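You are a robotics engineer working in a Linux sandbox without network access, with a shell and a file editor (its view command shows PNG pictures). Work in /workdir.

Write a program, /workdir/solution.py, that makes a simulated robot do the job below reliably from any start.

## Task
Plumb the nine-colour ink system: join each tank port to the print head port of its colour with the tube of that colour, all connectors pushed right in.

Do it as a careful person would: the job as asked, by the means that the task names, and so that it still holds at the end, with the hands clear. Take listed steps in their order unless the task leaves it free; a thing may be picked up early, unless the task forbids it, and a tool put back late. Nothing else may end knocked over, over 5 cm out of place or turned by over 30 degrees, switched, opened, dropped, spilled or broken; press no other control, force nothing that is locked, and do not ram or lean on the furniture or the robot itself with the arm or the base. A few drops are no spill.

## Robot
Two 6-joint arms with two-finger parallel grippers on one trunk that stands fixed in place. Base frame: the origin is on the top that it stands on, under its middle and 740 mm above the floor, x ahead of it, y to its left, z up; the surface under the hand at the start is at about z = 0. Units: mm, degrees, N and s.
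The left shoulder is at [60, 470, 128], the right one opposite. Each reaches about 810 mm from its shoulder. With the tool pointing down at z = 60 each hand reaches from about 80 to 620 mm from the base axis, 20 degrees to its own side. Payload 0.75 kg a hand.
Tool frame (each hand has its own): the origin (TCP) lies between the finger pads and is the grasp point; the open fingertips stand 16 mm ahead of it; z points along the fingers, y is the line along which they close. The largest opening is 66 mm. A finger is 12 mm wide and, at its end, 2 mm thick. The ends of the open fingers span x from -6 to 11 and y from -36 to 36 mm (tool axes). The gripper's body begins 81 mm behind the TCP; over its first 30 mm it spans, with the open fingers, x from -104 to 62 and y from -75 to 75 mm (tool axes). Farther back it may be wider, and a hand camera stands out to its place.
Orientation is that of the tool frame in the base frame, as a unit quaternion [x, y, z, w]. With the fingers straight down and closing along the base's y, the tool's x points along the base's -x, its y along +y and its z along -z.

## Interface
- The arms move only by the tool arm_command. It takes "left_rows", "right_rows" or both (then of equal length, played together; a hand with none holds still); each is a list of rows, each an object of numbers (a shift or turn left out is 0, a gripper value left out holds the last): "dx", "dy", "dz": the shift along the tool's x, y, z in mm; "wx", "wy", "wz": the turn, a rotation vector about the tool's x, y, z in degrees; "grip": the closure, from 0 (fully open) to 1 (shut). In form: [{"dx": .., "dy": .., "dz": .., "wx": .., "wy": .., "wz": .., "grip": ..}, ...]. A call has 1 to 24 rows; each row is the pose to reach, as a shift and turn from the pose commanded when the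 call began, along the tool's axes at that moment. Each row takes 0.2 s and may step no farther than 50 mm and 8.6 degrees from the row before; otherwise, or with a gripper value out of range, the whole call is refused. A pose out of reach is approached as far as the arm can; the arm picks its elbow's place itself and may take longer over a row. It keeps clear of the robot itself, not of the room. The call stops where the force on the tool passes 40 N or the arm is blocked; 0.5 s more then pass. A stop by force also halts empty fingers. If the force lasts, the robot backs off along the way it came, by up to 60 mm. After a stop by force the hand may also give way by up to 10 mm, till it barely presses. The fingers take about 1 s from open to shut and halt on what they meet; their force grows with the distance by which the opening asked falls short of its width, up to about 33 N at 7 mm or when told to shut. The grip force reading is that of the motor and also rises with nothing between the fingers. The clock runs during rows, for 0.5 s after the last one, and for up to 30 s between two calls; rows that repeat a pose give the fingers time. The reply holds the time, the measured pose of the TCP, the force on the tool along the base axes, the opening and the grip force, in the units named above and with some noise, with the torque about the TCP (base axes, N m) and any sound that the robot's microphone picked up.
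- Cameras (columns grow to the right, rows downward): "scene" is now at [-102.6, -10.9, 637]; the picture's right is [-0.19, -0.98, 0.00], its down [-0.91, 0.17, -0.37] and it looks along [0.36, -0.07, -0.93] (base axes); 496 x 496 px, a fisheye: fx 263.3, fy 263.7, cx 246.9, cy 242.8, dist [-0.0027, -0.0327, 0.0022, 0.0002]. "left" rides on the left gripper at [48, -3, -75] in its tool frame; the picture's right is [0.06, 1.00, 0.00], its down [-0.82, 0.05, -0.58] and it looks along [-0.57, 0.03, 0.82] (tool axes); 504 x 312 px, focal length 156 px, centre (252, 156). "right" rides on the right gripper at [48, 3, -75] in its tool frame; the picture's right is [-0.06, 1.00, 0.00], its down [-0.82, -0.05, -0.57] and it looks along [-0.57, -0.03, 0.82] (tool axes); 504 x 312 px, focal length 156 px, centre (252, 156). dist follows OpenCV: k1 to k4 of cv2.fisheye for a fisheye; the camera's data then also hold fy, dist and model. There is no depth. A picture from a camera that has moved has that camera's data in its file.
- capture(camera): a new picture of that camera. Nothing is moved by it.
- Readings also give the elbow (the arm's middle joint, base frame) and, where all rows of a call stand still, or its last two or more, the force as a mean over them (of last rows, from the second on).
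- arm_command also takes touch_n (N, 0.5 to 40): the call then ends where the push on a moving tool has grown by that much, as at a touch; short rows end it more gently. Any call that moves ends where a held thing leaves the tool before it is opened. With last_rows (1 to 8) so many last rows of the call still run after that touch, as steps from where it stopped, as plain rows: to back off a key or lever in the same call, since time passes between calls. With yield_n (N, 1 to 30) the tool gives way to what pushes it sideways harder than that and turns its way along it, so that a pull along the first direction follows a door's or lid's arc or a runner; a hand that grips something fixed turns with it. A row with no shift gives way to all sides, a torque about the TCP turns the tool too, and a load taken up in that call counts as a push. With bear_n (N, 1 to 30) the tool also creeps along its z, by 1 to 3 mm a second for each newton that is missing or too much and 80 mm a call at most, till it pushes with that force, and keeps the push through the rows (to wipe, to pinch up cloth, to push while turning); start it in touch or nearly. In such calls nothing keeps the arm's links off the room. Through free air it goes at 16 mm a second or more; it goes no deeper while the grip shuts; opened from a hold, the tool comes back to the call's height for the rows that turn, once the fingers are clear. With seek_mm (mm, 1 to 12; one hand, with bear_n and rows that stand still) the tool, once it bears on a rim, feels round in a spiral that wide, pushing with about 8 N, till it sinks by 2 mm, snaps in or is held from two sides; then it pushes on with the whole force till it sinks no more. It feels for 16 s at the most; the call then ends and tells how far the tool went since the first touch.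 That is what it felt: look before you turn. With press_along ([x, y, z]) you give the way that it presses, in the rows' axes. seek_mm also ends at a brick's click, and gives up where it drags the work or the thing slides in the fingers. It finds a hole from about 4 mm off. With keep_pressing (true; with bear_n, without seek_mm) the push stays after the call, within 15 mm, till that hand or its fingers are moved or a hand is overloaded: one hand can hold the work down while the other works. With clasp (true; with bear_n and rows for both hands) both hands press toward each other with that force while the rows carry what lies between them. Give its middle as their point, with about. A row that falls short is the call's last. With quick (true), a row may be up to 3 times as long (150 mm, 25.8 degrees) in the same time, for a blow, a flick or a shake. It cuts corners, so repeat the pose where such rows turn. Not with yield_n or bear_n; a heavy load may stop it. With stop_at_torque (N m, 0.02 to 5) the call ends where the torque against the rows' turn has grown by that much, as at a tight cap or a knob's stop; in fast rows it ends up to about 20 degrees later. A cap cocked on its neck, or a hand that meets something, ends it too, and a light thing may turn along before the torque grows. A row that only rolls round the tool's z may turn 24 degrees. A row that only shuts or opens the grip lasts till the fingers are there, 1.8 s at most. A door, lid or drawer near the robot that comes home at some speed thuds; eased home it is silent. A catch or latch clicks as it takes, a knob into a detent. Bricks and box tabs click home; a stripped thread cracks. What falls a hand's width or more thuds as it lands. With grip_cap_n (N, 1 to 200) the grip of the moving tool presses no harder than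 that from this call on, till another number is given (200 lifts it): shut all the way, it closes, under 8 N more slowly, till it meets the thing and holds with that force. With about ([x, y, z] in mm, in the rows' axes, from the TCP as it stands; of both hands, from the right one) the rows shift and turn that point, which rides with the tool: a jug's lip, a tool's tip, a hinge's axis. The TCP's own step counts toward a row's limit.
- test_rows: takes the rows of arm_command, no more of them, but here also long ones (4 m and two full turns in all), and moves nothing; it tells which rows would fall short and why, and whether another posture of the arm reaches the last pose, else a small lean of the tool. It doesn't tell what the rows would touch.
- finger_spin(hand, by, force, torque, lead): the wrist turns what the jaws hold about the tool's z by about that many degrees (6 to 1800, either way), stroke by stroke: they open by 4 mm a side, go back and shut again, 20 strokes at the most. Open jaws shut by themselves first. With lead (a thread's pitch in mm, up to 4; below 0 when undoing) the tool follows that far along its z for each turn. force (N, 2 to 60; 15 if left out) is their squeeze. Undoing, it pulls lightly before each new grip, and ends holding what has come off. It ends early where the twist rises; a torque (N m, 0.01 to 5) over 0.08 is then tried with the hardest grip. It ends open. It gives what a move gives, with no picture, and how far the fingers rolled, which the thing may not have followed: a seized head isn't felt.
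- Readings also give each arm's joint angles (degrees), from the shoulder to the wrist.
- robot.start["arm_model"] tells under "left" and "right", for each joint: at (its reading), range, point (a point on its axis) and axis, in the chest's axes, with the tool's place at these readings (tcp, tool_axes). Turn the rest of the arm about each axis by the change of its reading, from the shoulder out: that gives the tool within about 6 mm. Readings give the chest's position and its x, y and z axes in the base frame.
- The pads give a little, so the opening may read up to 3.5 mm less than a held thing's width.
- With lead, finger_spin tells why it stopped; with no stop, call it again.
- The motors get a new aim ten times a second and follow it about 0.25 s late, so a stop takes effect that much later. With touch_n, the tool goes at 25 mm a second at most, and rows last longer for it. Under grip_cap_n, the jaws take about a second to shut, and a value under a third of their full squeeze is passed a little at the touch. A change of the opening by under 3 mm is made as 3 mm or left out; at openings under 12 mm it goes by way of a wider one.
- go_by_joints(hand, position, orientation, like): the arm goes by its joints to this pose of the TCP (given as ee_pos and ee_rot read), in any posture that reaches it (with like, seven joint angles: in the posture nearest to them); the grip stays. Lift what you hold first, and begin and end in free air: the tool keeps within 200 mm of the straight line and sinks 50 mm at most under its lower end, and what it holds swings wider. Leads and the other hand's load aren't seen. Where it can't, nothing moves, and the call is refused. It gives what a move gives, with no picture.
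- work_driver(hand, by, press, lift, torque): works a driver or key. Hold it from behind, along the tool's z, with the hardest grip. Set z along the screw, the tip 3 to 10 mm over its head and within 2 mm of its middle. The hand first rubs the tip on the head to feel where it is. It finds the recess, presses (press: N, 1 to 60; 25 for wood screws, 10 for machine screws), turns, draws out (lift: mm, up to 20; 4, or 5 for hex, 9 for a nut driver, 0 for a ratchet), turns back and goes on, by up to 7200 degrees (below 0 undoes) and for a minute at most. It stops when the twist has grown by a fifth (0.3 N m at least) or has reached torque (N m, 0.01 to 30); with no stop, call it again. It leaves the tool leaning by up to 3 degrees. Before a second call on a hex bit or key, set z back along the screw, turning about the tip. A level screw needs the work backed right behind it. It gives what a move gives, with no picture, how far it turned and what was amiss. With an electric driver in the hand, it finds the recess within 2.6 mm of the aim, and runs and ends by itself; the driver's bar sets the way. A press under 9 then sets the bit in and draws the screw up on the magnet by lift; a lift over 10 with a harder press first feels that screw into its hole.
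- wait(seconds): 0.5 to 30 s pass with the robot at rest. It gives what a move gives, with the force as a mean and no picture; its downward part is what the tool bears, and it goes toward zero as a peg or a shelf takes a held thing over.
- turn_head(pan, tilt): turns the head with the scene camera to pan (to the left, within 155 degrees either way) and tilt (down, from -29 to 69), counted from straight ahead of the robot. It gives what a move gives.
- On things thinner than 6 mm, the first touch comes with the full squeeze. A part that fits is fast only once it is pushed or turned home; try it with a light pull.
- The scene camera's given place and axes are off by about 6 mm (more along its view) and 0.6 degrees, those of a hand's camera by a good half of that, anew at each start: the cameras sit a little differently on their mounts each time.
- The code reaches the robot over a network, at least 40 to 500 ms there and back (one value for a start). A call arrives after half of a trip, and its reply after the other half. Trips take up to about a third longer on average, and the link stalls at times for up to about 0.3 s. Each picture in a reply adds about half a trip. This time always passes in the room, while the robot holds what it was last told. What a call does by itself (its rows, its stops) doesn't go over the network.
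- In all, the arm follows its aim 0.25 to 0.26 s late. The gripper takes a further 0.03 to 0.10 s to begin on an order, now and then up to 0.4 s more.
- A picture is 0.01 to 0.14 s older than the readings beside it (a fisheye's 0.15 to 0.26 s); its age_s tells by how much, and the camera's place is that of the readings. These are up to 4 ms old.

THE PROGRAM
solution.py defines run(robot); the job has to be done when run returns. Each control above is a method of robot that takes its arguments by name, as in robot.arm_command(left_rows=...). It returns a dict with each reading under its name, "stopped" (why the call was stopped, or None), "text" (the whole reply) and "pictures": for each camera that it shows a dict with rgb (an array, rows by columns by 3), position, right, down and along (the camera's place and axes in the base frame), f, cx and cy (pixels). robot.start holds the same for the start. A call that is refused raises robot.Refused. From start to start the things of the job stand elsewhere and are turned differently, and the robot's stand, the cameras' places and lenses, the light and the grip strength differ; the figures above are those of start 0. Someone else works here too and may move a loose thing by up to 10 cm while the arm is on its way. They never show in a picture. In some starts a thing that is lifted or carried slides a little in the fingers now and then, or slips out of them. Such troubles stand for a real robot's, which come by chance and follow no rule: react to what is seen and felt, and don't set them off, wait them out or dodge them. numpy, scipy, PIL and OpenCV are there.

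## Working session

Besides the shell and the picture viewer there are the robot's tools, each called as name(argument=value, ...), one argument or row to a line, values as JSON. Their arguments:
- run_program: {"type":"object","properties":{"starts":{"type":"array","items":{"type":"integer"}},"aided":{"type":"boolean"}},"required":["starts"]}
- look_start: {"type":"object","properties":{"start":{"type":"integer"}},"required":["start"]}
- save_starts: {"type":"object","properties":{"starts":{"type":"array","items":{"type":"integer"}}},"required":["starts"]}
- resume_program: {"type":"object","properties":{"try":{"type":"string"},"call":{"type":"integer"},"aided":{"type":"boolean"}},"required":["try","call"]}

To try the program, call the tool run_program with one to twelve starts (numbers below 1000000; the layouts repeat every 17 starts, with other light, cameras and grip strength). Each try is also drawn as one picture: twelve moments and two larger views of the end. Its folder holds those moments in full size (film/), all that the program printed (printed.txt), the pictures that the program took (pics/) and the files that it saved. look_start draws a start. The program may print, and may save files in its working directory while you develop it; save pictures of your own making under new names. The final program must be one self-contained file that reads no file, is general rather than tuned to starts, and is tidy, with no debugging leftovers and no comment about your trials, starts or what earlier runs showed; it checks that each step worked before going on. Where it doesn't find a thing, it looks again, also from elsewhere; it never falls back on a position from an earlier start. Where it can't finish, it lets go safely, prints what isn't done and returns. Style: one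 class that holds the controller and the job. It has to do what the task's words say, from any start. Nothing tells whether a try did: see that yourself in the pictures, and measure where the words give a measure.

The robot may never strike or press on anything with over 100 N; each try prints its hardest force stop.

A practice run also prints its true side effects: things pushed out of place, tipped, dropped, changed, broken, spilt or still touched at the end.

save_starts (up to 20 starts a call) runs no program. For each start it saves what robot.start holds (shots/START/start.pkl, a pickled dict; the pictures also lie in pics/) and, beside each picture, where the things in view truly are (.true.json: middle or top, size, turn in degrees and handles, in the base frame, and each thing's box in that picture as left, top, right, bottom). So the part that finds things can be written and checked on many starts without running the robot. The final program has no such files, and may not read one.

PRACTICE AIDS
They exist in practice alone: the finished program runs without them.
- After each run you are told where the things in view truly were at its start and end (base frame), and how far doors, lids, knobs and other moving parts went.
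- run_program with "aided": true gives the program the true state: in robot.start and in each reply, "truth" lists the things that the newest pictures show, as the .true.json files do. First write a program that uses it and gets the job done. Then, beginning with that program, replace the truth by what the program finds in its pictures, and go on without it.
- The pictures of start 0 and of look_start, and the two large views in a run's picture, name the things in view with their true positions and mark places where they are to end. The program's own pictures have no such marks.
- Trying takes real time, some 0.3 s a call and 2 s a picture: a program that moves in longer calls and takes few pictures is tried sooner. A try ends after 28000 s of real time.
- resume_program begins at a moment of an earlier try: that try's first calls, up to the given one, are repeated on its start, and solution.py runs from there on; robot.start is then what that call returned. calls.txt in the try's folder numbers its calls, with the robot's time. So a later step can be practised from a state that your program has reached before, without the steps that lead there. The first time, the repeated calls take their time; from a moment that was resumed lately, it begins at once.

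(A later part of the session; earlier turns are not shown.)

```bash
cd /workdir/dev && cat src/40_find.py
```

```text
    # ---------------------------------------------------------------- finding connectors

    def search(self, score, spread, rounds=7):
        """The change near zero that scores best, found by ever narrower random trials."""
        change, scatter = np.zeros(len(spread)), np.diag(np.square(spread))
        for _ in range(rounds):
            trials = self.random.multivariate_normal(change, scatter, 500)
            best = trials[np.argsort(-score(trials))[:30]]
            change, scatter = best.mean(0), np.cov(best.T) * 1.5 + 1e-4 * np.diag(np.square(spread))
        return change

    @staticmethod
    def clear_of_fingers(view):
        """Mask of the pixels of a hand's picture that look past its fingers."""
        rows, columns = np.indices(view.image.shape[:2])
        place, axes = view.arm.mount
        rays = np.dstack([(np.dstack([columns, rows]) - view.centre) / view.focus, rows * 0 + 1]) @ axes.T
        x, y, _ = np.moveaxis(place + rays * (16 - place[2]) / np.maximum(rays[..., 2:], .01), 2, 0)
        beside = np.abs(y) - view.width / 2
        clear = (x > 11.5 - .32 * beside) | (beside < -1.5)
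        clear[[0, -1]] = clear[:, [0, -1]] = False
        return clear

    def classify(self, view):
        """Adds to a view how much each pixel looks like each ink, like a white pin, and like
        anything but bare table."""
        clear = self.clear_of_fingers(view)
        pixels = project(view, grid(np.arange(100, 460, 4.), np.arange(-280, 520, 4.), [0]).reshape(90, -1, 3))
        seen = sample(view.image, pixels)[sample(clear.astype(np.float32), pixels)[..., 0] > .9]
        if len(seen) < 100:
            seen = view.image[clear]
        image = view.image / (np.median(seen[seen.mean(1) >= .5 * np.percentile(seen.mean(1), 80)], 0) + 1e-3)
        tint = chroma(image + .03)
        u, v = tint[..., 0] - tint[..., 2], (tint[..., 1] - 1 / 3) * 1.55
        hue, strength = np.degrees(np.arctan2(v, u)), np.hypot(u, v)
        near = lambda centre, spread: np.exp(-(wrapped(hue - centre) / spread) ** 2)
        window = lambda size: int(size * view.focus[0] / view.pose[0][2]) | 1
        light = image.mean(-1)
        levels = np.clip(light * 120, 1, 255).astype(np.uint8)
        tone, gleam = (light / (cv2.medianBlur(levels, size) / 120) for size in (41, window(20)))
        levels = np.clip(u * clear * 1000 + 70.5, 0, 200).astype(np.uint8)
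        warmth = u - (cv2.medianBlur(levels, window(55)) / 1000 - .07)
        warm = ramp(warmth, .02, .05) * ramp(strength, .16, .11) * ramp(np.abs(v), .05, .025)
        view.inks = (clear[..., None] * np.dstack([
            np.maximum(ramp(tone, .55, .4) * ramp(strength, .2, .14), warm * ramp(tone, 1.05, .8)),
            warm * ramp(tone, .2, .4),
            near(186, 22) * ramp(strength, .05, .15), near(143, 22) * ramp(strength, .05, .14),
            near(-29, 12) * ramp(strength, .18, .3),
            near(-36, 16) * ramp(strength, .05, .11) * ramp(strength, .36, .28),
            near(13, 13) * ramp(strength, .1, .2), near(-9, 11) * ramp(strength, .12, .22),
            near(84, 30) * ramp(strength, .05, .13), warm * ramp(np.maximum(tone, gleam), 1.05, 1.3)])).astype(np.float32)
        tinted = cv2.GaussianBlur(np.dstack([u, v]), (0, 0), .8)
        tinted = np.maximum(ramp(np.linalg.norm(tinted, axis=-1), .07, .13), ramp(tinted[..., 0], .035, .06))
        view.light = light
        view.taken = np.where(clear, np.maximum(tinted, ramp(tone, .35, .25)), .1).astype(np.float32)
        return view

    @staticmethod
    def on_table(view, image, poses, points, height=RADIUS):
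        """Values of an image at points (along, across) of things that lie at poses (x, y, yaw)."""
        poses = np.atleast_2d(poses)
        spots = (poses[:, :2] @ [1, 1j])[:, None] + np.exp(1j * np.radians(poses[:, 2:])) * (points @ [1, 1j])
        return sample(image, project(view, np.dstack([spots.real, spots.imag, height + 0 * spots.real])))

    def may_lie_at(self, view, ink, spots):
        """Whether the loose end that a view's arm has to plug in may lie at spots on the table."""
        arm, x, y = view.arm, spots[..., 0], spots[..., 1]
        other = self.other(arm)
        free = (x > 40) & (x < 560) & (y > -360) & (y < 660)
        free &= (y - 120) * arm.side > (-200 if ink in other.plugged else -20)
        free &= np.hypot(x - arm.points[0][0], y - arm.points[0][1]) > 80
        for server in self.arms:
            origin, frame = self.panel_pose(server)
            local = (spots - origin) @ frame
            free &= (local[..., 0] < -5) | (np.abs(local[..., 1]) > 4.5 * server.panel.pitch + 25)
        if ink in other.plugged:
            place, axes = self.port(other, ink)
            sight = place - 13 * axes[:, 0] - view.pose[0]
            behind = view.pose[0] + sight * (RADIUS - view.pose[0][2]) / sight[2]
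            free &= np.linalg.norm(spots - behind, axis=-1) > 32
            free &= np.linalg.norm(spots - place, axis=-1) < TUBE + 30
        return free

    def doubt(self, view, ink, pose):
        """What speaks against a connector of an ink at a pose: another colour or shade, too thin or
        too wide a body, no white pin, no tube behind it, or a place where it cannot be."""
        at = lambda image, points, height=RADIUS: self.on_table(view, image, pose, points, height)[0]
        body = grid(np.linspace(-15, 4, 8), np.linspace(-4.5, 4.5, 7))
        inks = at(view.inks, body)
        share, foreign = inks[:, ink].mean(), inks[:, 2:9].max(1)
        fan = np.outer(np.exp(1j * np.radians(np.arange(-40, 41, 5))), np.arange(10, 47, 6)).ravel() * -1 - 18
        tube = at(view.inks[..., ink], np.c_[fan.real, fan.imag], 4).reshape(-1, 7).mean(1).max()
        pinless = ramp(at(view.inks[..., -1], grid([10.5, 13.5, 16.5], [0]), 9).mean(), .25, .05)
        doubt = (2 * max(0, inks[:, 2:9].mean(0).max() - share) + .2 * pinless
                 + (not self.may_lie_at(view, ink, lying(*pose).place)))
        if ink not in SHADES:
            return doubt + .4 * ramp(tube, .25, .05)
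        flanks = grid([-12, 12], np.linspace(-16, 4, 6))[:, ::-1]
        wide = at(view.inks[..., ink], flanks).reshape(2, -1).mean(1).max()
        facets = at(view.light, body)[foreign <= max(.3, np.median(foreign))]
        shade = np.percentile(facets, 25) / np.median(at(view.light, flanks))
        self.why = (share, foreign.mean(), tube, pinless, wide, shade)
        return (doubt + ramp(shade, *SHADES[ink]) + .1 * pinless + .3 * ramp(tube, .25, .05)
                + .4 * ramp(share + foreign.mean(), .7, .4) + .4 * ramp(wide, .3, .8))

    def find_connector(self, view, ink, around, radius, yaw=None):
        """The likeliest loose connector of an ink within radius of a spot, with a score that is
        about 1.4 where its body, pin and tube all show. It is expected to point to yaw, if given."""
        lengthwise, pin = np.linspace(-16, 5, 6), grid([10.5, 13.5, 16.5], [0])
        body, tube = grid(lengthwise, [-4.5, 0, 4.5]), grid([-23, -28, -34, -40], [0])
        parts = ((body, 1, 0, RADIUS), (tube, .3, 0, RADIUS), (pin, .3, 1, 9),
                 (grid(lengthwise, [-9.5, 9.5]), -.6, 0, RADIUS), (grid([12, 15], [-5.5, 5.5]), -.3, 0, RADIUS),
                 (grid([-23, -26], [-5.5, 5.5]), -.3, 0, RADIUS), (grid([24, 29, 34], [0]), -.3, 0, RADIUS))
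        points = np.concatenate([part[0] for part in parts])
        heights = np.concatenate([np.full(len(part[0]), part[3]) for part in parts])
        weights = np.concatenate([np.tile(np.eye(2)[layer] * weight / len(spots), (len(spots), 1))
                                  for spots, weight, layer, _ in parts])
        maps = cv2.GaussianBlur(view.inks[..., [ink, -1]], (0, 0), .6)
        score = lambda poses: (self.on_table(view, maps, poses, points, heights) * weights).sum((1, 2))
        turned = lambda yaws: 0 if yaw is None else .45 * (np.abs(wrapped(yaws - yaw)) > 40)
        steps = np.arange(-radius, radius + 1, 2.)
        spots = (grid(steps, steps, [0]) + [*around[:2], RADIUS]).reshape(len(steps), -1, 3)
        seen = sample(maps, project(view, spots))[..., 0]
        blobs = cv2.GaussianBlur(seen, (0, 0), 2.2) - .7 * cv2.GaussianBlur(seen, (0, 0), 6)
        blobs *= self.may_lie_at(view, ink, spots) & (blobs == cv2.dilate(blobs, np.ones((9, 9))))
        poses = []
        for peak in np.argsort(-blobs, None)[:25]:
            if blobs.flat[peak] > .05:
                trials = grid([-4, 0, 4], [-4, 0, 4], np.arange(-180., 180, 8))
                ahead = np.exp(1j * np.radians(trials[:, 2])) * 5.5
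                trials[:, :2] += spots.reshape(-1, 3)[peak, :2] + np.c_[ahead.real, ahead.imag]
                poses.append(trials[(score(trials) - turned(trials[:, 2])).argmax()])
        found = []
        for pose in sorted(poses, key=lambda pose: -score(pose)[0])[:5]:
            pose = pose + self.search(lambda trials: score(pose + trials), [2, 2, 6], 4)
            found.append(lying(*pose))
            found[-1].score = score(pose)[0] - self.doubt(view, ink, pose) - turned(pose[2])
            found[-1].why = (score(pose)[0], *getattr(self, 'why', []))
        return max(found, key=lambda connector: connector.score, default=None)

    def trace_tube(self, view, ink, connector):
        """Poses (x, y, yaw) every 8 mm back along a connector's tube, and how well it shows at each."""
        shows = lambda poses: self.on_table(view, colour, poses, grid([0, 4], [0]), 4).mean((1, 2))
        colour = cv2.GaussianBlur(view.inks[..., ink], (0, 0), .8)
        start = connector.place - 18 * connector.ahead
        paths, merit, bends = np.array([[[*start[:2], connector.yaw]]]), np.zeros(1), np.arange(-18, 19, 4.5)
        for _ in range(25):
            bend = np.tile(bends, len(paths))
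            paths, merit = np.repeat(paths, len(bends), 0), np.repeat(merit, len(bends))
            yaw = np.radians(paths[:, -1, 2] + bend)
            ends = paths[:, -1] + np.c_[-8 * np.cos(yaw), -8 * np.sin(yaw), bend]
            merit = merit + shows(ends) - (bend / 28) ** 2
            best = np.argsort(-merit)[:400]
            paths, merit = np.concatenate([paths, ends[:, None]], 1)[best], merit[best]
        return paths[0, 1:], shows(paths[0, 1:])

    def look_down(self, arm, spot, height=200):
        """Takes a picture from above a spot, or as near to it as the arm gets."""
        home = np.array([280, 100 + 300 * arm.side, height])
        for share in np.linspace(0, 1, 11):
            pose = (1 - share) * np.r_[spot[:2], height] + share * home, posture(0, 0)
            if self.reaches(arm, pose):
                break
        self.travel(arm, pose, grip=OPENING)
        return self.classify(self.look(arm))

    def survey(self, arm):
        """Notes where the connectors on the arm's side lie, or are most likely to."""
        arm.known = {ink: lying(300, 100 + 290 * arm.side, 90 * arm.side) for ink in range(9)}
        for x in (400, 270, 140):
            spot = np.array([x, 100 + 290 * arm.side])
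            view = self.look_down(arm, spot)
            for ink in range(9):
                seen = self.find_connector(view, ink, spot, 220)
                if seen and seen.score > max(FAINT, arm.known[ink].score):
                    arm.known[ink] = seen
        for ink in range(9):
            if arm.known[ink].score < CLEAR:
                with suppress(Setback):
                    self.locate(arm, ink)

    def crossing(self, view, connector):
        """How clearly something shows on both sides of a connector, as a tube across it does."""
        things = np.maximum(view.taken, view.inks[..., :2].max(-1))
        flanks = grid(np.arange(-36, 23, 2), [-17, -15, -13, -11, 11, 13, 15, 17])
        seen = self.on_table(view, things, [*connector.place[:2], connector.yaw], flanks)
        return seen.reshape(-1, 2, 4).max(0).mean(1).min()

    def locate(self, arm, ink):
        """Looks for a connector where it was seen last, and then all over the arm's side."""
        spots = [(x, 100 + across * arm.side) for across in (320, 170, 450, 40) for x in (430, 300, 170)]
        best = None
        for spot in [arm.known[ink].place] + spots:
            view = self.look_down(arm, spot)
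            seen = self.find_connector(view, ink, spot, 200)
            if seen and seen.score > (best.score if best else FAINT):
                best = arm.known[ink] = seen
                best.covered = self.crossing(view, best) + self.overhead(ink, best) / 2 > .6
            if best and best.score > CLEAR:
                break
        if best is None:
            raise Setback('its connector is not to be seen')
        return best
```

```bash
cd /workdir/dev && cat src/50_grasp.py
```

```text
    # ---------------------------------------------------------------- grasping

    def hits_panel(self, pose):
        """Whether the hand would touch a panel, what stands behind it or what is plugged into it."""
        corners = np.r_[grid([-104, -20, 62], [-75, 0, 75], [-81, -111]), grid([-12, 12], [-38, 38], [-45]),
                        grid([-12, 18], [-22, 22], [-20]), grid([-1, 10], [-13, 13], [16])]
        for server, height in zip(self.arms, (135, 85)):
            origin, frame = self.panel_pose(server)
            x, y, z = ((corners @ pose[1].T + pose[0] - origin) @ frame).T
            hits = (np.abs(y) < 4.5 * server.panel.pitch + 25) & ((x > -3) & (z < 72) | (x > 8) & (z < height + 6))
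            for ink in server.plugged:
                across = (self.port(server, ink)[0] - origin) @ frame[:, 1]
                hits |= (np.abs(y - across) < 28) & (x > -42) & (z < 58)
            if hits.any():
                return True
        return False

    @staticmethod
    def seat(lean=0):
        """The pose in the tool's frame of a connector that is taken with a fingertip on the table."""
        lie, lean = posture(0, TILT).T, np.radians(abs(lean))
        depth = (RADIUS - 8 * np.sin(lean)) / np.cos(lean)
        return [9.2, 0, 16] + lie @ [9.5, 0, depth], lie

    def grasp_at(self, thing, swing, lean):
        """The tool's pose around a thing on the table. The swing is by how far it faces another way."""
        axes = posture(thing.yaw + swing, TILT, lean)
        middle, lie = self.seat(lean)
        return thing.place - 5 * thing.ahead - axes @ (middle - 5 * lie[:, 0]), axes

    def can_grasp(self, arm, thing, grasp):
        pose = self.grasp_at(thing, *grasp)
        return (not self.hits_panel(pose) and self.reaches(arm, pose) and self.reaches(arm, raised(pose, 40))
                and self.clears_robot(arm, pose))

    def plan_grasp(self, arm, connector):
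        """The straightest swing and lean with which a connector can be taken from behind, if any."""
        grasps = grid([0, -8, 8, -16, 16, -24, 24], np.arange(-24, 25, 6))
        grasps = grasps[np.abs(grasps).sum(1).argsort(kind='stable')].tolist()
        return next((grasp for grasp in grasps if self.can_grasp(arm, connector, grasp)), None)

    def sidesteps(self, view, connector, lean):
        """Pairs of how much lies under the fingers and how far a connector is pushed aside, best first."""
        across = np.arange(-30, 31.)
        taken = self.on_table(view, view.taken, [*connector.place[:2], connector.yaw],
                              grid(np.arange(-12, 5, 2), across), 3).reshape(-1, len(across)).mean(0)
        taken[(np.abs(across) < 9) | (across * lean > 0) & (abs(lean) > 10)] = 0
        return sorted((taken[np.abs(across - step) < 14].sum() + abs(step) / 8, step)
                      for step in (0, -8, 8, -14, 14))

    def close_on(self, arm, thing, grasp, steps=(0,)):
        """Goes down around a thing till a finger is on the table, and closes on it. It is first
        pushed aside by one of the steps, and by the next if a finger comes down on something."""
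        place, axes = self.grasp_at(thing, *grasp)
        slant = posture(thing.yaw + grasp[0], 0, grasp[1])[:, 2]
        table = np.median(arm.table[-3:] or [1.5])
        opening = SNUG + abs((grasp[0] + 90) % 180 - 90) / 4
        stand = (opening - 12) / 2 * abs(np.sin(np.radians(grasp[1])))  # a leaning hand sinks as it closes
        above = lambda height, step=0: (
            place + UP * table + slant / slant[2] * (height + stand) + step * thing.aside, axes)
        self.glide(arm, above(32), above(22), gain=1, grip=opening)
        self.glide(arm, above(9))
        before = 0
        for step in steps:
            if step != before:
                self.move(arm, above(7.5, before), above(7.5, step))
            before = step
            for below in (2.5, 5, 7.5):
                self.move(arm, above(-below, step))
                excess = self.tool(arm)[0][2] - place[2] - table - stand
                if excess > 1.3 - below:
                    break
            self.note('down', step, '%.1f' % (table + excess))
            if excess < 2.8:
                arm.table.append(table + excess)
                break
        if grasp[1]:
            self.push(arm, self.tool(arm), -4 * UP)
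        else:
            self.relax(arm)
        self.set_grip(arm, 0)
        self.note('closed', 'table %.1f' % (table + excess), '%.1f' % (self.tool(arm)[0][2] - place[2]), arm.width, arm.squeeze)
        arm.held = SimpleNamespace(ink=None, sure=abs(excess) < 2.8, lifted=above(32, step))

    def hold(self, arm, ink, lean=0):
        """Starts a record of how a connector sits in the fingers. The heights at which they have
        met the table tell how much farther from the camera they are than they seem."""
        middle, lie = self.seat(lean)
        arm.held.ink, arm.held.change = ink, np.zeros(5)
        arm.held.seat = middle - lie[:, 2] * np.median(arm.table[:3] or [1.5]), lie

    @staticmethod
    def check_hold(arm):
        if not (10 < arm.width < 14.5 and arm.squeeze > 12):
            raise Setback('its connector is not in the fingers')

    def hover(self, arm, ink, connector):
        """Takes a close look from the pose above a connector. Returns the view, and the connector
        if it shows well enough."""
        for _ in range(2):
            grasp = self.plan_grasp(arm, connector)
            if grasp is None:
                break
            self.travel(arm, raised(self.grasp_at(connector, *grasp), 40), grip=OPENING)
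            view, before = self.classify(self.look(arm)), connector
            connector = self.find_connector(view, ink, before.place, 30, before.yaw)
            if connector is None or connector.score < max(FAINT, 2 * CLEAR - before.score):
                break
            if abs(wrapped(connector.yaw - before.yaw)) < 40:
                return view, connector
        return None, None

    def take_connector(self, arm, ink, connector, fussy):
        """Takes up a connector, or returns False if it is out of reach or, when fussy, hemmed in."""
        if fussy and connector.covered:
            self.note('covered')
            return False
        view, connector = self.hover(arm, ink, connector)
        grasp = connector and self.plan_grasp(arm, connector)
        if grasp is None:
            return False
        shifted = lambda step: lying(*(connector.place + step * connector.aside)[:2], connector.yaw)
        steps = [(crowd, step) for crowd, step in self.sidesteps(view, connector, grasp[1])
                 if not self.hits_panel(self.grasp_at(shifted(step), *grasp))]
        self.note('steps', np.array(steps[:2]).ravel())
        if fussy and (steps[0][0] > 3 or np.abs(grasp).sum() >= 40):
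            return False
        self.close_on(arm, connector, grasp, [step for _, step in steps[:2]])
        self.check_hold(arm)
        self.hold(arm, ink, grasp[1])
        self.move(arm, arm.held.lifted, raised(arm.held.lifted, 45))
        self.check_hold(arm)
        return True

    def slack(self, arm, ink, thing):
        """How much of a tube is to spare between a thing and the tube's other end, if that is fixed."""
        other = self.other(arm)
        return TUBE - np.linalg.norm(thing.place - self.port(other, ink)[0]) * (ink in other.plugged)

    def free_spots(self, arm, ink):
        """Places at which a connector can be laid down and taken straight, bare and near ones first."""
        view = arm.overview
        poses = grid(np.arange(240., 401, 20), 100 + arm.side * np.arange(80, 401, 20), [70 * arm.side])
        room = grid(np.arange(-40, 25, 4), np.arange(-28, 29, 4))
        spots = [lying(*pose) for pose in poses]
        cost = (15 * self.on_table(view, view.taken, poses, room, 3).mean((1, 2))
                + [self.overhead(ink, spot) for spot in spots] + (poses[:, 0] < 270) / 2
                + np.linalg.norm(poses[:, :2] - arm.known[ink].place[:2], axis=1) / 150)
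        return (spots[i] for i in cost.argsort()
                if self.slack(arm, ink, spots[i]) > 50 and self.can_grasp(arm, spots[i], [0, 0]))

    def plan_shift(self, arm, ink, connector):
        """Where and how to take a connector's tube, and where to lay that piece and the connector."""
        spots = list(islice(self.free_spots(arm, ink), 20))
        view = self.look_down(arm, connector.place - 50 * connector.ahead)
        path, shows = self.trace_tube(view, ink, connector)
        lengths = 26 + 8 * np.arange(len(path))
        flanks = grid(np.arange(-14, 5, 3), [-12, -9, -6, 6, 9, 12])
        cost = lengths / 100 + 8 * self.on_table(view, view.taken, path, flanks, 3).mean((1, 2)) - shows
        for i in cost.argsort():
            piece = lying(*path[i])
            for grasp in ([0, 0], [180, 0], [0, -15 * arm.side]):
                if lengths[i] < 40 or shows[i] < .35 or not self.can_grasp(arm, piece, grasp):
                    continue
                roll = lambda thing: self.solve(arm, self.grasp_at(thing, *grasp), arm.neutral)[0][5]
                for spot in spots:
                    goal = lying(*(spot.place - lengths[i] * spot.ahead)[:2], spot.yaw)
                    if (self.slack(arm, ink, goal) > lengths[i] + 45 and abs(roll(goal) - roll(piece)) < 2.6
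                            and self.can_grasp(arm, goal, grasp)):
                        self.note('shift', lengths[i], path[i], grasp, '%.1f' % cost[i], spot.place[:2])
                        return piece, grasp, goal, spot
        return None

    def lay_down(self, arm, goal, grasp):
        """Lowers what the hand holds backwards onto the table, so that it comes to lie straight."""
        place, axes = raised(self.grasp_at(goal, *grasp), np.median(arm.table[-3:] or [1.5]))
        self.travel(arm, (place + 40 * goal.ahead + 60 * UP, axes), (place + 3 * UP, axes))

    def shift_by_tube(self, arm, ink, connector):
        """Carries a connector by its tube to a bare spot where the hand can get at it."""
        plan = self.plan_shift(arm, ink, connector)
        if plan is None:
            return
        piece, grasp, goal, spot = plan
        self.travel(arm, raised(self.grasp_at(piece, *grasp), 40), grip=OPENING)
        view = self.classify(self.look(arm))
        colour = cv2.GaussianBlur(view.inks[..., ink], (0, 0), 2)
        poses = grid(np.arange(-14, 14.1, .5), np.arange(-15, 16, 3))
        poses = np.c_[piece.place[:2] + np.outer(poses[:, 0], piece.aside[:2]), piece.yaw + poses[:, 1]]
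        shows = self.on_table(view, colour, poses, grid(np.arange(-20, 12, 3), [0]), 3).mean((1, 2))
        self.note('tube', poses[shows.argmax()], '%.2f' % shows.max())
        if shows.max() < .3:
            raise Setback('its tube is not where it was')
        self.close_on(arm, lying(*poses[shows.argmax()]), grasp)
        if not 1.5 < arm.width < 7:
            raise Setback('the fingers missed its tube')
        self.lay_down(arm, goal, grasp)
        arm.known[ink] = spot
        self.let_go(arm)

    def fetch(self, arm, ink):
        """Takes up the arm's end of a tube, after laying it better if need be."""
        passed_over, fussy = None, True
        for _ in range(7):
            connector = self.locate(arm, ink)
            if passed_over and np.linalg.norm(connector.place - passed_over.place) < 15:
                self.shift_by_tube(arm, ink, connector)
                passed_over, fussy = None, False
            elif self.take_connector(arm, ink, connector, fussy):
                return
            else:
                passed_over = connector
        raise Setback('the hand cannot get at its connector')

    def let_go(self, arm):
        """Lays a connector that the hand carries on a bare spot, opens, and lifts the empty hand."""
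        held, arm.held = arm.held, None
        if held and held.ink is not None and arm.width > 1.5 and arm.squeeze > 3:
            with suppress(Setback):
                spot = next(self.free_spots(arm, held.ink), arm.known[held.ink])
                self.lay_down(arm, spot, self.plan_grasp(arm, spot) or [0, 0])
                arm.known[held.ink] = spot
        with suppress(Setback):
            self.set_grip(arm, SNUG + 1)
            pose = self.tool(arm)
            self.move(arm, raised(pose, max(0, 95 - pose[0][2])))
```

```bash
cd /workdir/dev && cat src/60_plug.py src/70_job.py
```

```text
    # ---------------------------------------------------------------- plugging in

    @staticmethod
    def held_points(held, points, change=None):
        """Points of the held connector in the tool's frame. A change is its shift along,
        across and up, and the degrees by which its pin points up and to the left."""
        change = (held.change if change is None else change)[..., None, :]
        along, across, up = np.moveaxis(np.asarray(points, float) + [4.5, 0, 0], -1, 0)
        pitch, yaw = np.radians(change[..., 3]), np.radians(change[..., 4])
        local = np.stack([along * np.cos(pitch) - up * np.sin(pitch) - 4.5, across + along * yaw,
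                          along * np.sin(pitch) + up * np.cos(pitch)], -1) + change[..., :3]
        return held.seat[0] + local @ held.seat[1].T

    def measure_held(self, view):
        """Finds how the connector sits in the fingers from its pin and the outline of its rear."""
        arm, held = view.arm, view.arm.held
        tool = self.true_chain(arm, view.q)
        camera = tool[1].T @ (view.pose[0] - tool[0]), tool[1].T @ view.pose[1]
        logs = np.log(cv2.GaussianBlur(view.image, (0, 0), .6) + 6)
        lacking = np.log(1.1 / RGB[held.ink])
        white = logs @ (lacking / lacking.sum()).astype(np.float32)
        pin = np.r_[grid([0], [-1.2, 0, 1.2], [0]), grid([0], [-1.2, 1.2], [-2.6, 2.6]),
                    grid([0], [-3.8, 3.8], [0])] + [12.3, 0, 4.3]
        angles = np.radians(np.r_[np.linspace(-60, -10, 5), np.linspace(190, 240, 5)])
        rim = np.c_[0 * angles, np.cos(angles), np.sin(angles)]
        at = lambda image, points, changes: sample(
            image, project(view, self.held_points(held, points, changes), camera))

        def evidence(changes):
            levels = at(white, pin, changes)[..., 0]
            inner, outer = (at(logs, rim * radius - [14.3, 0, 0], changes) for radius in (5.2, 7.3))
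            edge = np.linalg.norm(outer - inner, axis=-1)
            return levels[:, :3].mean(1) - levels[:, 3:].mean(1), np.sqrt(edge).mean(1)

        spread = np.array([2.5, .5, .5, 1.5, 1.5])

        def score(changes):
            blob, edge = evidence(changes)
            return 30 * np.log(np.maximum(blob, 0) + .1) + 30 * np.log(edge) - 2 * np.log1p((changes / spread) ** 2 / 3).sum(1)

        held.change = self.search(score, spread * [1, 1.5, 2, 2, 1], 9)
        held.evidence = [value[0] for value in evidence(held.change[None])]

    def measure_port(self, view, ink):
        """The true middle of a port, where the picture shows its dark hole in a light ring."""
        place, axes = self.port(view.arm, ink)
        angles = np.linspace(0, 2 * np.pi, 20, endpoint=False)
        circle = np.c_[0 * angles, np.cos(angles), np.sin(angles)]
        logs = np.log(cv2.GaussianBlur(view.image.mean(-1), (0, 0), .6) + 10)

        def score(shifts):
            middles = np.c_[0 * shifts[:, 0], shifts][:, None]
            ring, hole = (sample(logs, project(view, place + (middles + circle * radius) @ axes.T))[..., 0]
                          for radius in (3.5, 2.1))
            return np.tanh(ring - hole).mean(1)

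        shifts = grid(*[np.arange(-4, 4.1, .4)] * 2)
        shift = shifts[score(shifts).argmax()]
        shift = shift + self.search(lambda trials: score(shift + trials), [.3, .3], 3)
        self.hole = shift, score(shift[None])[0]
        return place + axes @ [0, *shift] if score(shift[None])[0] > .25 and np.abs(shift).max() < 2.5 else place

    def tip_at(self, arm, port):
        """Where the held pin's tip is in a port's frame."""
        place, axes = self.tool(arm)
        return (place + axes @ self.held_points(arm.held, [[TIP, 0, 0]])[0] - port.place) @ port.axes

    def facing(self, arm, port, depth, side=0, up=0):
        """The tool's pose that puts the pin's tip at a place in a port's frame."""
        axes = port.axes @ posture(0, np.clip(TILT - arm.held.change[3], 15, 34), port.lean)
        tip = self.held_points(arm.held, [[TIP, 0, 0]])[0]
        return port.place + port.axes @ [depth, side, up] - axes @ tip, axes

    def take_aim(self, arm, port):
        """Looks at the pin and the port from close by."""
        self.glide(arm, self.facing(arm, port, -14))
        self.check_hold(arm)
        view = self.look(arm)
        self.sight_panel(view, NAMES[arm.held.ink], (1.5, .7))
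        self.measure_held(view)
        port.place = self.measure_port(view, arm.held.ink)

    def feel_depth(self, arm, port):
        """Touches the panel above the port with the pin. That tells how far the pin is from the
        camera, which no picture can."""
        self.glide(arm, self.facing(arm, port, -12, up=11))
        for depth in np.arange(-9, 10, 1.5):
            self.move(arm, self.facing(arm, port, depth, up=11))
            reached = self.tip_at(arm, port)[0]
            self.note('feel', depth, self.tip_at(arm, port), arm.force)
            if depth - reached > 1.8:
                break
        self.move(arm, self.facing(arm, port, reached - 23, up=5))
        if abs(reached) > 5.5:
            self.note('felt', '%.1f' % reached)
            raise Setback('its connector sits badly in the fingers')
        middle, lie = arm.held.seat
        ray = self.held_points(arm.held, [[TIP, 0, 0]])[0] - arm.mount[0]
        arm.held.seat, arm.held.sure = (middle - ray / (ray @ lie[:, 0]) * (reached - .3), lie), True
        self.note('felt', '%.1f' % reached)
        self.move(arm, self.facing(arm, port, -21))

    def press(self, arm, port, forces):
        """Pushes along the port with growing forces, till the connector snaps in."""
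        across = self.tip_at(arm, port)[1:]
        for force in forces:
            if arm.snapped:
                break
            pose = self.facing(arm, port, self.tip_at(arm, port)[0] + 1, *across)
            reply = self.push(arm, pose, force * port.axes[:, 0])
            self.note('push', force, self.tip_at(arm, port), arm.force, arm.snapped)
            if reply['stopped'] or self.tip_at(arm, port)[0] > 15:
                break

    def insert(self, arm, port, side, up, most):
        """Sets the pin into the hole and, if it enters, pushes with up to most newtons."""
        self.glide(arm, self.facing(arm, port, -7.5, side, up))
        for depth in (-4, -2.5):
            miss = self.glide(arm, self.facing(arm, port, depth, side, up)) @ port.axes
            self.note('before', self.tip_at(arm, port))
            if np.linalg.norm(miss[1:]) < .6 or miss[0] > 1.6:
                break
        self.move(arm, self.facing(arm, port, 2, side, up))
        self.note('tap', self.tip_at(arm, port), arm.force)
        depths = [self.tip_at(arm, port)[0]]
        for force in (6, 11):
            self.press(arm, port, [force])
            depths.append(self.tip_at(arm, port)[0])
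        if min(depths[1] + .9, depths[0] + 2.5) < depths[2] < 15:
            self.press(arm, port, range(15, most + 1, 4))
        self.relax(arm)

    def approach(self, arm, ink):
        """A port, with the least lean of the hand at which the arm can push into it."""
        place, axes = self.port(arm, ink)
        port = SimpleNamespace(place=place, axes=axes, lean=0)
        while abs(port.lean) < 45 and not self.reaches(arm, self.facing(arm, port, 22, up=5)):
            port.lean -= 5 * arm.side
        port.slant = axes @ posture(0, 0, port.lean)[:, 2]
        return port

    def leave(self, arm, port):
        """Opens just enough to clear the connector and its neighbours, and lifts the hand away."""
        arm.held = None
        self.set_grip(arm, SNUG + 1)
        place, axes = self.tool(arm)
        self.move(arm, *((place - rise * port.slant - back * port.axes[:, 0], axes)
                         for rise, back in ((25, 4), (65, 20))), hold=0)

    def plug(self, arm, ink):
        """Carries the held connector to its port, pushes it home and lets go of it."""
        port = self.approach(arm, ink)
        self.travel(arm, self.facing(arm, port, -32, up=25), self.facing(arm, port, -32))
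        self.glide(arm, self.facing(arm, port, -23), gain=1)
        aside = 1.3 * yawed(self.random.uniform(0, 360))[:2, 0]
        arm.snapped = False
        for attempt, offset in enumerate((0, 0, 1, -1)):
            trim = arm.trim
            self.take_aim(arm, port)
            if not arm.held.sure or attempt == 0 and (np.abs(arm.held.change) > [5, 2, 2, 4, 4]).any():
                self.feel_depth(arm, port)
                self.take_aim(arm, port)
            slid = arm.held.change[0] + (arm.held.seat[0] - self.seat()[0]) @ arm.held.seat[1][:, 0]
            if slid < -6 or (np.abs(arm.held.change) > [9, 4, 3, 10, 9]).any():
                raise Setback('its connector sits badly in the fingers')
            self.insert(arm, port, *(offset * aside), 31 if attempt else 23)
            if arm.snapped:
                arm.plugged.add(ink)
                self.note('plugged')
                self.leave(arm, port)
                return
            arm.trim, arm.held.sure = trim, attempt > 0
            self.move(arm, self.facing(arm, port, -23))
        raise Setback('its pin does not go into the port')

    def reseat(self, arm, ink):
        """Takes hold of whatever is in a port and pushes it. Tells whether the port was found empty,
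        or its connector loose."""
        arm.held, arm.snapped = SimpleNamespace(), False
        self.hold(arm, ink)
        port = self.approach(arm, ink)
        pose = self.facing(arm, port, 7)
        over = lambda rise: (pose[0] - rise * port.slant, pose[1])
        try:
            self.travel(arm, over(60), grip=SNUG + 1)
            self.glide(arm, over(35), over(22), gain=1)
            self.glide(arm, pose)
            self.set_grip(arm, 0)
            self.note('reseat', NAMES[ink], arm.width)
            if arm.width < 9:
                if ink in arm.plugged:
                    arm.plugged.remove(ink)
                    arm.known[ink] = lying(*(port.place - 60 * port.axes[:, 0])[:2], arm.panel.guess[2])
                return True
            self.press(arm, port, (11, 17, 23))
            self.relax(arm)
            arm.plugged.add(ink)
            return arm.snapped
        finally:
            self.leave(arm, port)

    def note(self, *words):
        pass

    # ---------------------------------------------------------------- the job

    def prepare(self):
        """Finds the panels, calibrates each arm at its own, and notes where the connectors lie."""
        for pan, tilt in ((15, 50), (5, 56), (24, 44)):
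            self.robot.turn_head(pan=pan, tilt=tilt)
            self.robot.wait(seconds=.5)
            self.left.panel, self.right.panel = self.find_panels(self.look())
            with suppress(Setback):
                if min(arm.panel.score for arm in self.arms) > 12:
                    for arm in self.arms:
                        self.calibrate(arm)
                        self.survey(arm)
                    return
            for arm in self.arms:
                self.park(arm)
        raise Setback('the panels are not to be seen')

    def park(self, arm):
        with suppress(Setback):
            self.travel(arm, (np.array([320, 100 + 330 * arm.side, 200]), posture(0, 0)))

    def dragged(self, arm, ink):
        """Where the other end of a tube is likely to lie once the arm has plugged in its own."""
        far = self.other(arm).known[ink]
        span = np.linalg.norm(self.port(arm, ink)[0] - far.place)
        inward = max(span - 520, 0) + .3 * min(span - 500, 0)
        return lying(far.place[0], far.place[1] + arm.side * inward, far.yaw)

    def foresee(self, ink, done):
        """A tube's two connectors and its rough course, once the ends marked in done are plugged in."""
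        ends = []
        for arm, plugged, opposite in zip(self.arms, done, done[::-1]):
            if plugged:
                place, axes = self.port(arm, ink)
                ends.append(lying(*(place - 13 * axes[:, 0])[:2], arm.panel.guess[2]))
            elif opposite and ink not in self.other(arm).plugged:
                ends.append(self.dragged(self.other(arm), ink))
            else:
                ends.append(arm.known[ink])
        first, last = (end.place for end in ends)
        bow = np.sqrt(max(TUBE ** 2 - (first - last) @ (first - last), 100 ** 2)) / 2
        second, third = (end.place - bow * end.ahead for end in ends)
        t = np.linspace(0, 1, 80)[:, None]
        return ends, (1 - t) ** 3 * first + 3 * t * (1 - t) * ((1 - t) * second + t * third) + t ** 3 * last

    @staticmethod
    def cover(connector, course, done):
        """How much a tube's course is in the way of the fingers at a loose connector, from 0 to 1."""
        gap = np.linalg.norm(course - connector.place + 5 * connector.ahead, axis=1).min()
        return np.exp(-(gap / 35) ** 2) if any(done) else .3 * np.exp(-(gap / 15) ** 2)

    def overhead(self, ink, connector):
        """How much the other tubes that are plugged in are likely to be in the way at a connector."""
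        stages = {tube: [tube in arm.plugged for arm in self.arms] for tube in range(9) if tube != ink}
        return max((self.cover(connector, self.foresee(tube, done)[1], done)
                    for tube, done in stages.items() if any(done)), default=0)

    def choose_end(self, candidates):
        """The end to plug in next, so that in all the tubes come to lie over loose ends the least.
        A table has an axis for each tube, along which none, one, the other or both ends are in."""
        stages = (0, 0), (1, 0), (0, 1), (1, 1)
        now = [(ink in self.left.plugged) + 2 * (ink in self.right.plugged) for ink in range(9)]
        tubes = [[self.foresee(ink, done) for done in stages] for ink in range(9)]
        along = lambda ink, values: np.float32(values).reshape(np.where(np.arange(9) == ink, 4, 1))
        ahead = [np.mean([end.place[0] for end in tube[0][0]]) for tube in tubes]
        moves = {}
        for side, arm in enumerate(self.arms):
            for ink in set(range(9)) - arm.plugged:
                first, second = (tubes[ink][stage][0][side] for stage in (0, 2 - side))
                span = np.linalg.norm(self.port(arm, ink)[0] - tubes[ink][0][0][1 - side].place)
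                alone = along(ink, [1, 0, 0, 0])
                cost = (alone * abs(span - 510) / 600
                        + along(ink, np.arange(4) == now[ink]) * self.awkwardness(arm, ink))
                for tube in set(range(9)) - {ink}:
                    before, after = (along(tube, [self.cover(end, course, done) for (_, course), done
                                                  in zip(tubes[tube], stages)]) for end in (first, second))
                    waiting = along(tube, [1, 0, 0, 0]) * max(0, ahead[tube] - ahead[ink]) / 1000
                    cost = cost + alone * before + (1 - alone) * after + waiting + along(tube, [0, .02, .02, 0])
                moves[side, ink] = cost.astype(np.float32)
        rest = np.full([4] * 9, np.inf, np.float32)
        rest[(3,) * 9] = 0
        total = lambda side, ink: moves[side, ink] + rest.take(np.arange(4) | 1 << side, ink)
        for _ in moves:
            for move in moves:
                rest = np.minimum(rest, total(*move))
        side, ink = min(candidates, key=lambda move: total(*move)[tuple(now)])
        self.note('plan', '%.2f' % total(side, ink)[tuple(now)], '%.2f' % moves[side, ink][tuple(now)])
        return side, ink

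    def awkwardness(self, arm, ink):
        """From 0 for a connector that can be taken straight from behind to .6 for one out of reach."""
        connector = arm.known[ink]
        if connector.awkwardness is None:
            grasp = self.plan_grasp(arm, connector)
            connector.awkwardness = .6 if grasp is None else (np.abs(grasp).sum() / 80) ** 2
        return connector.awkwardness

    def connect(self, arm, ink):
        """Plugs in the arm's end of a tube, and takes it up afresh if that goes wrong."""
        other = self.other(arm)
        for _ in range(3):
            try:
                arm.overview = self.look_down(arm, (320, 100 + 330 * arm.side))
                self.fetch(arm, ink)
                self.plug(arm, ink)
                other.known[ink] = self.dragged(arm, ink)
                break
            except Setback as setback:
                self.note('SETBACK', setback)
                self.troubles[arm.name, ink] = str(setback)
                self.let_go(arm)
                if ink in arm.plugged or self.pops:
                    break
        else:
            with suppress(Setback):
                self.reseat(arm, ink)  # it may have stayed in the port when it slipped
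        self.park(arm)

    def mend(self):
        """After the sound of a connector coming loose, tries them, starting where the hand was."""
        while self.pops:
            where = self.pops.pop()
            ports = sorted(((arm, ink) for arm in self.arms for ink in arm.plugged),
                           key=lambda port: np.linalg.norm(self.port(*port)[0] - where))
            for arm, ink in ports:
                loose = False
                with suppress(Setback):
                    loose = self.reseat(arm, ink)
                self.park(arm)
                if loose:
                    break

    def plug_all(self):
        """Works through the ends. One that fails waits for the others, and has four turns in all."""
        turns = np.zeros((2, 9), int)
        while True:
            ends = [(side, ink) for side, arm in enumerate(self.arms) for ink in range(9)
                    if ink not in arm.plugged and turns[side, ink] < 4]
            if not ends:
                return
            fewest = min(turns[end] // 2 for end in ends)
            side, ink = self.choose_end([end for end in ends if turns[end] // 2 == fewest])
            turns[side, ink] += 1
            self.connect(self.arms[side], ink)
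            self.mend()

    def do_job(self):
        try:
            self.prepare()
            self.plug_all()
        except Exception as trouble:
            print('Cannot go on:', trouble)
            self.note('CRASH', __import__('traceback').format_exc())
            for arm in self.arms:
                self.let_go(arm)
        missing = [(arm, ink) for arm in self.arms for ink in range(9) if ink not in arm.plugged]
        for arm, ink in missing:
            print(f'Not done: the {NAMES[ink]} tube is not in its {arm.serves} port;',
                  self.troubles.get((arm.name, ink), 'it was not reached'))
        if not missing:
            print('All nine tubes are plugged in at both ends.')


def run(robot):
    InkPlumber(robot).do_job()
```

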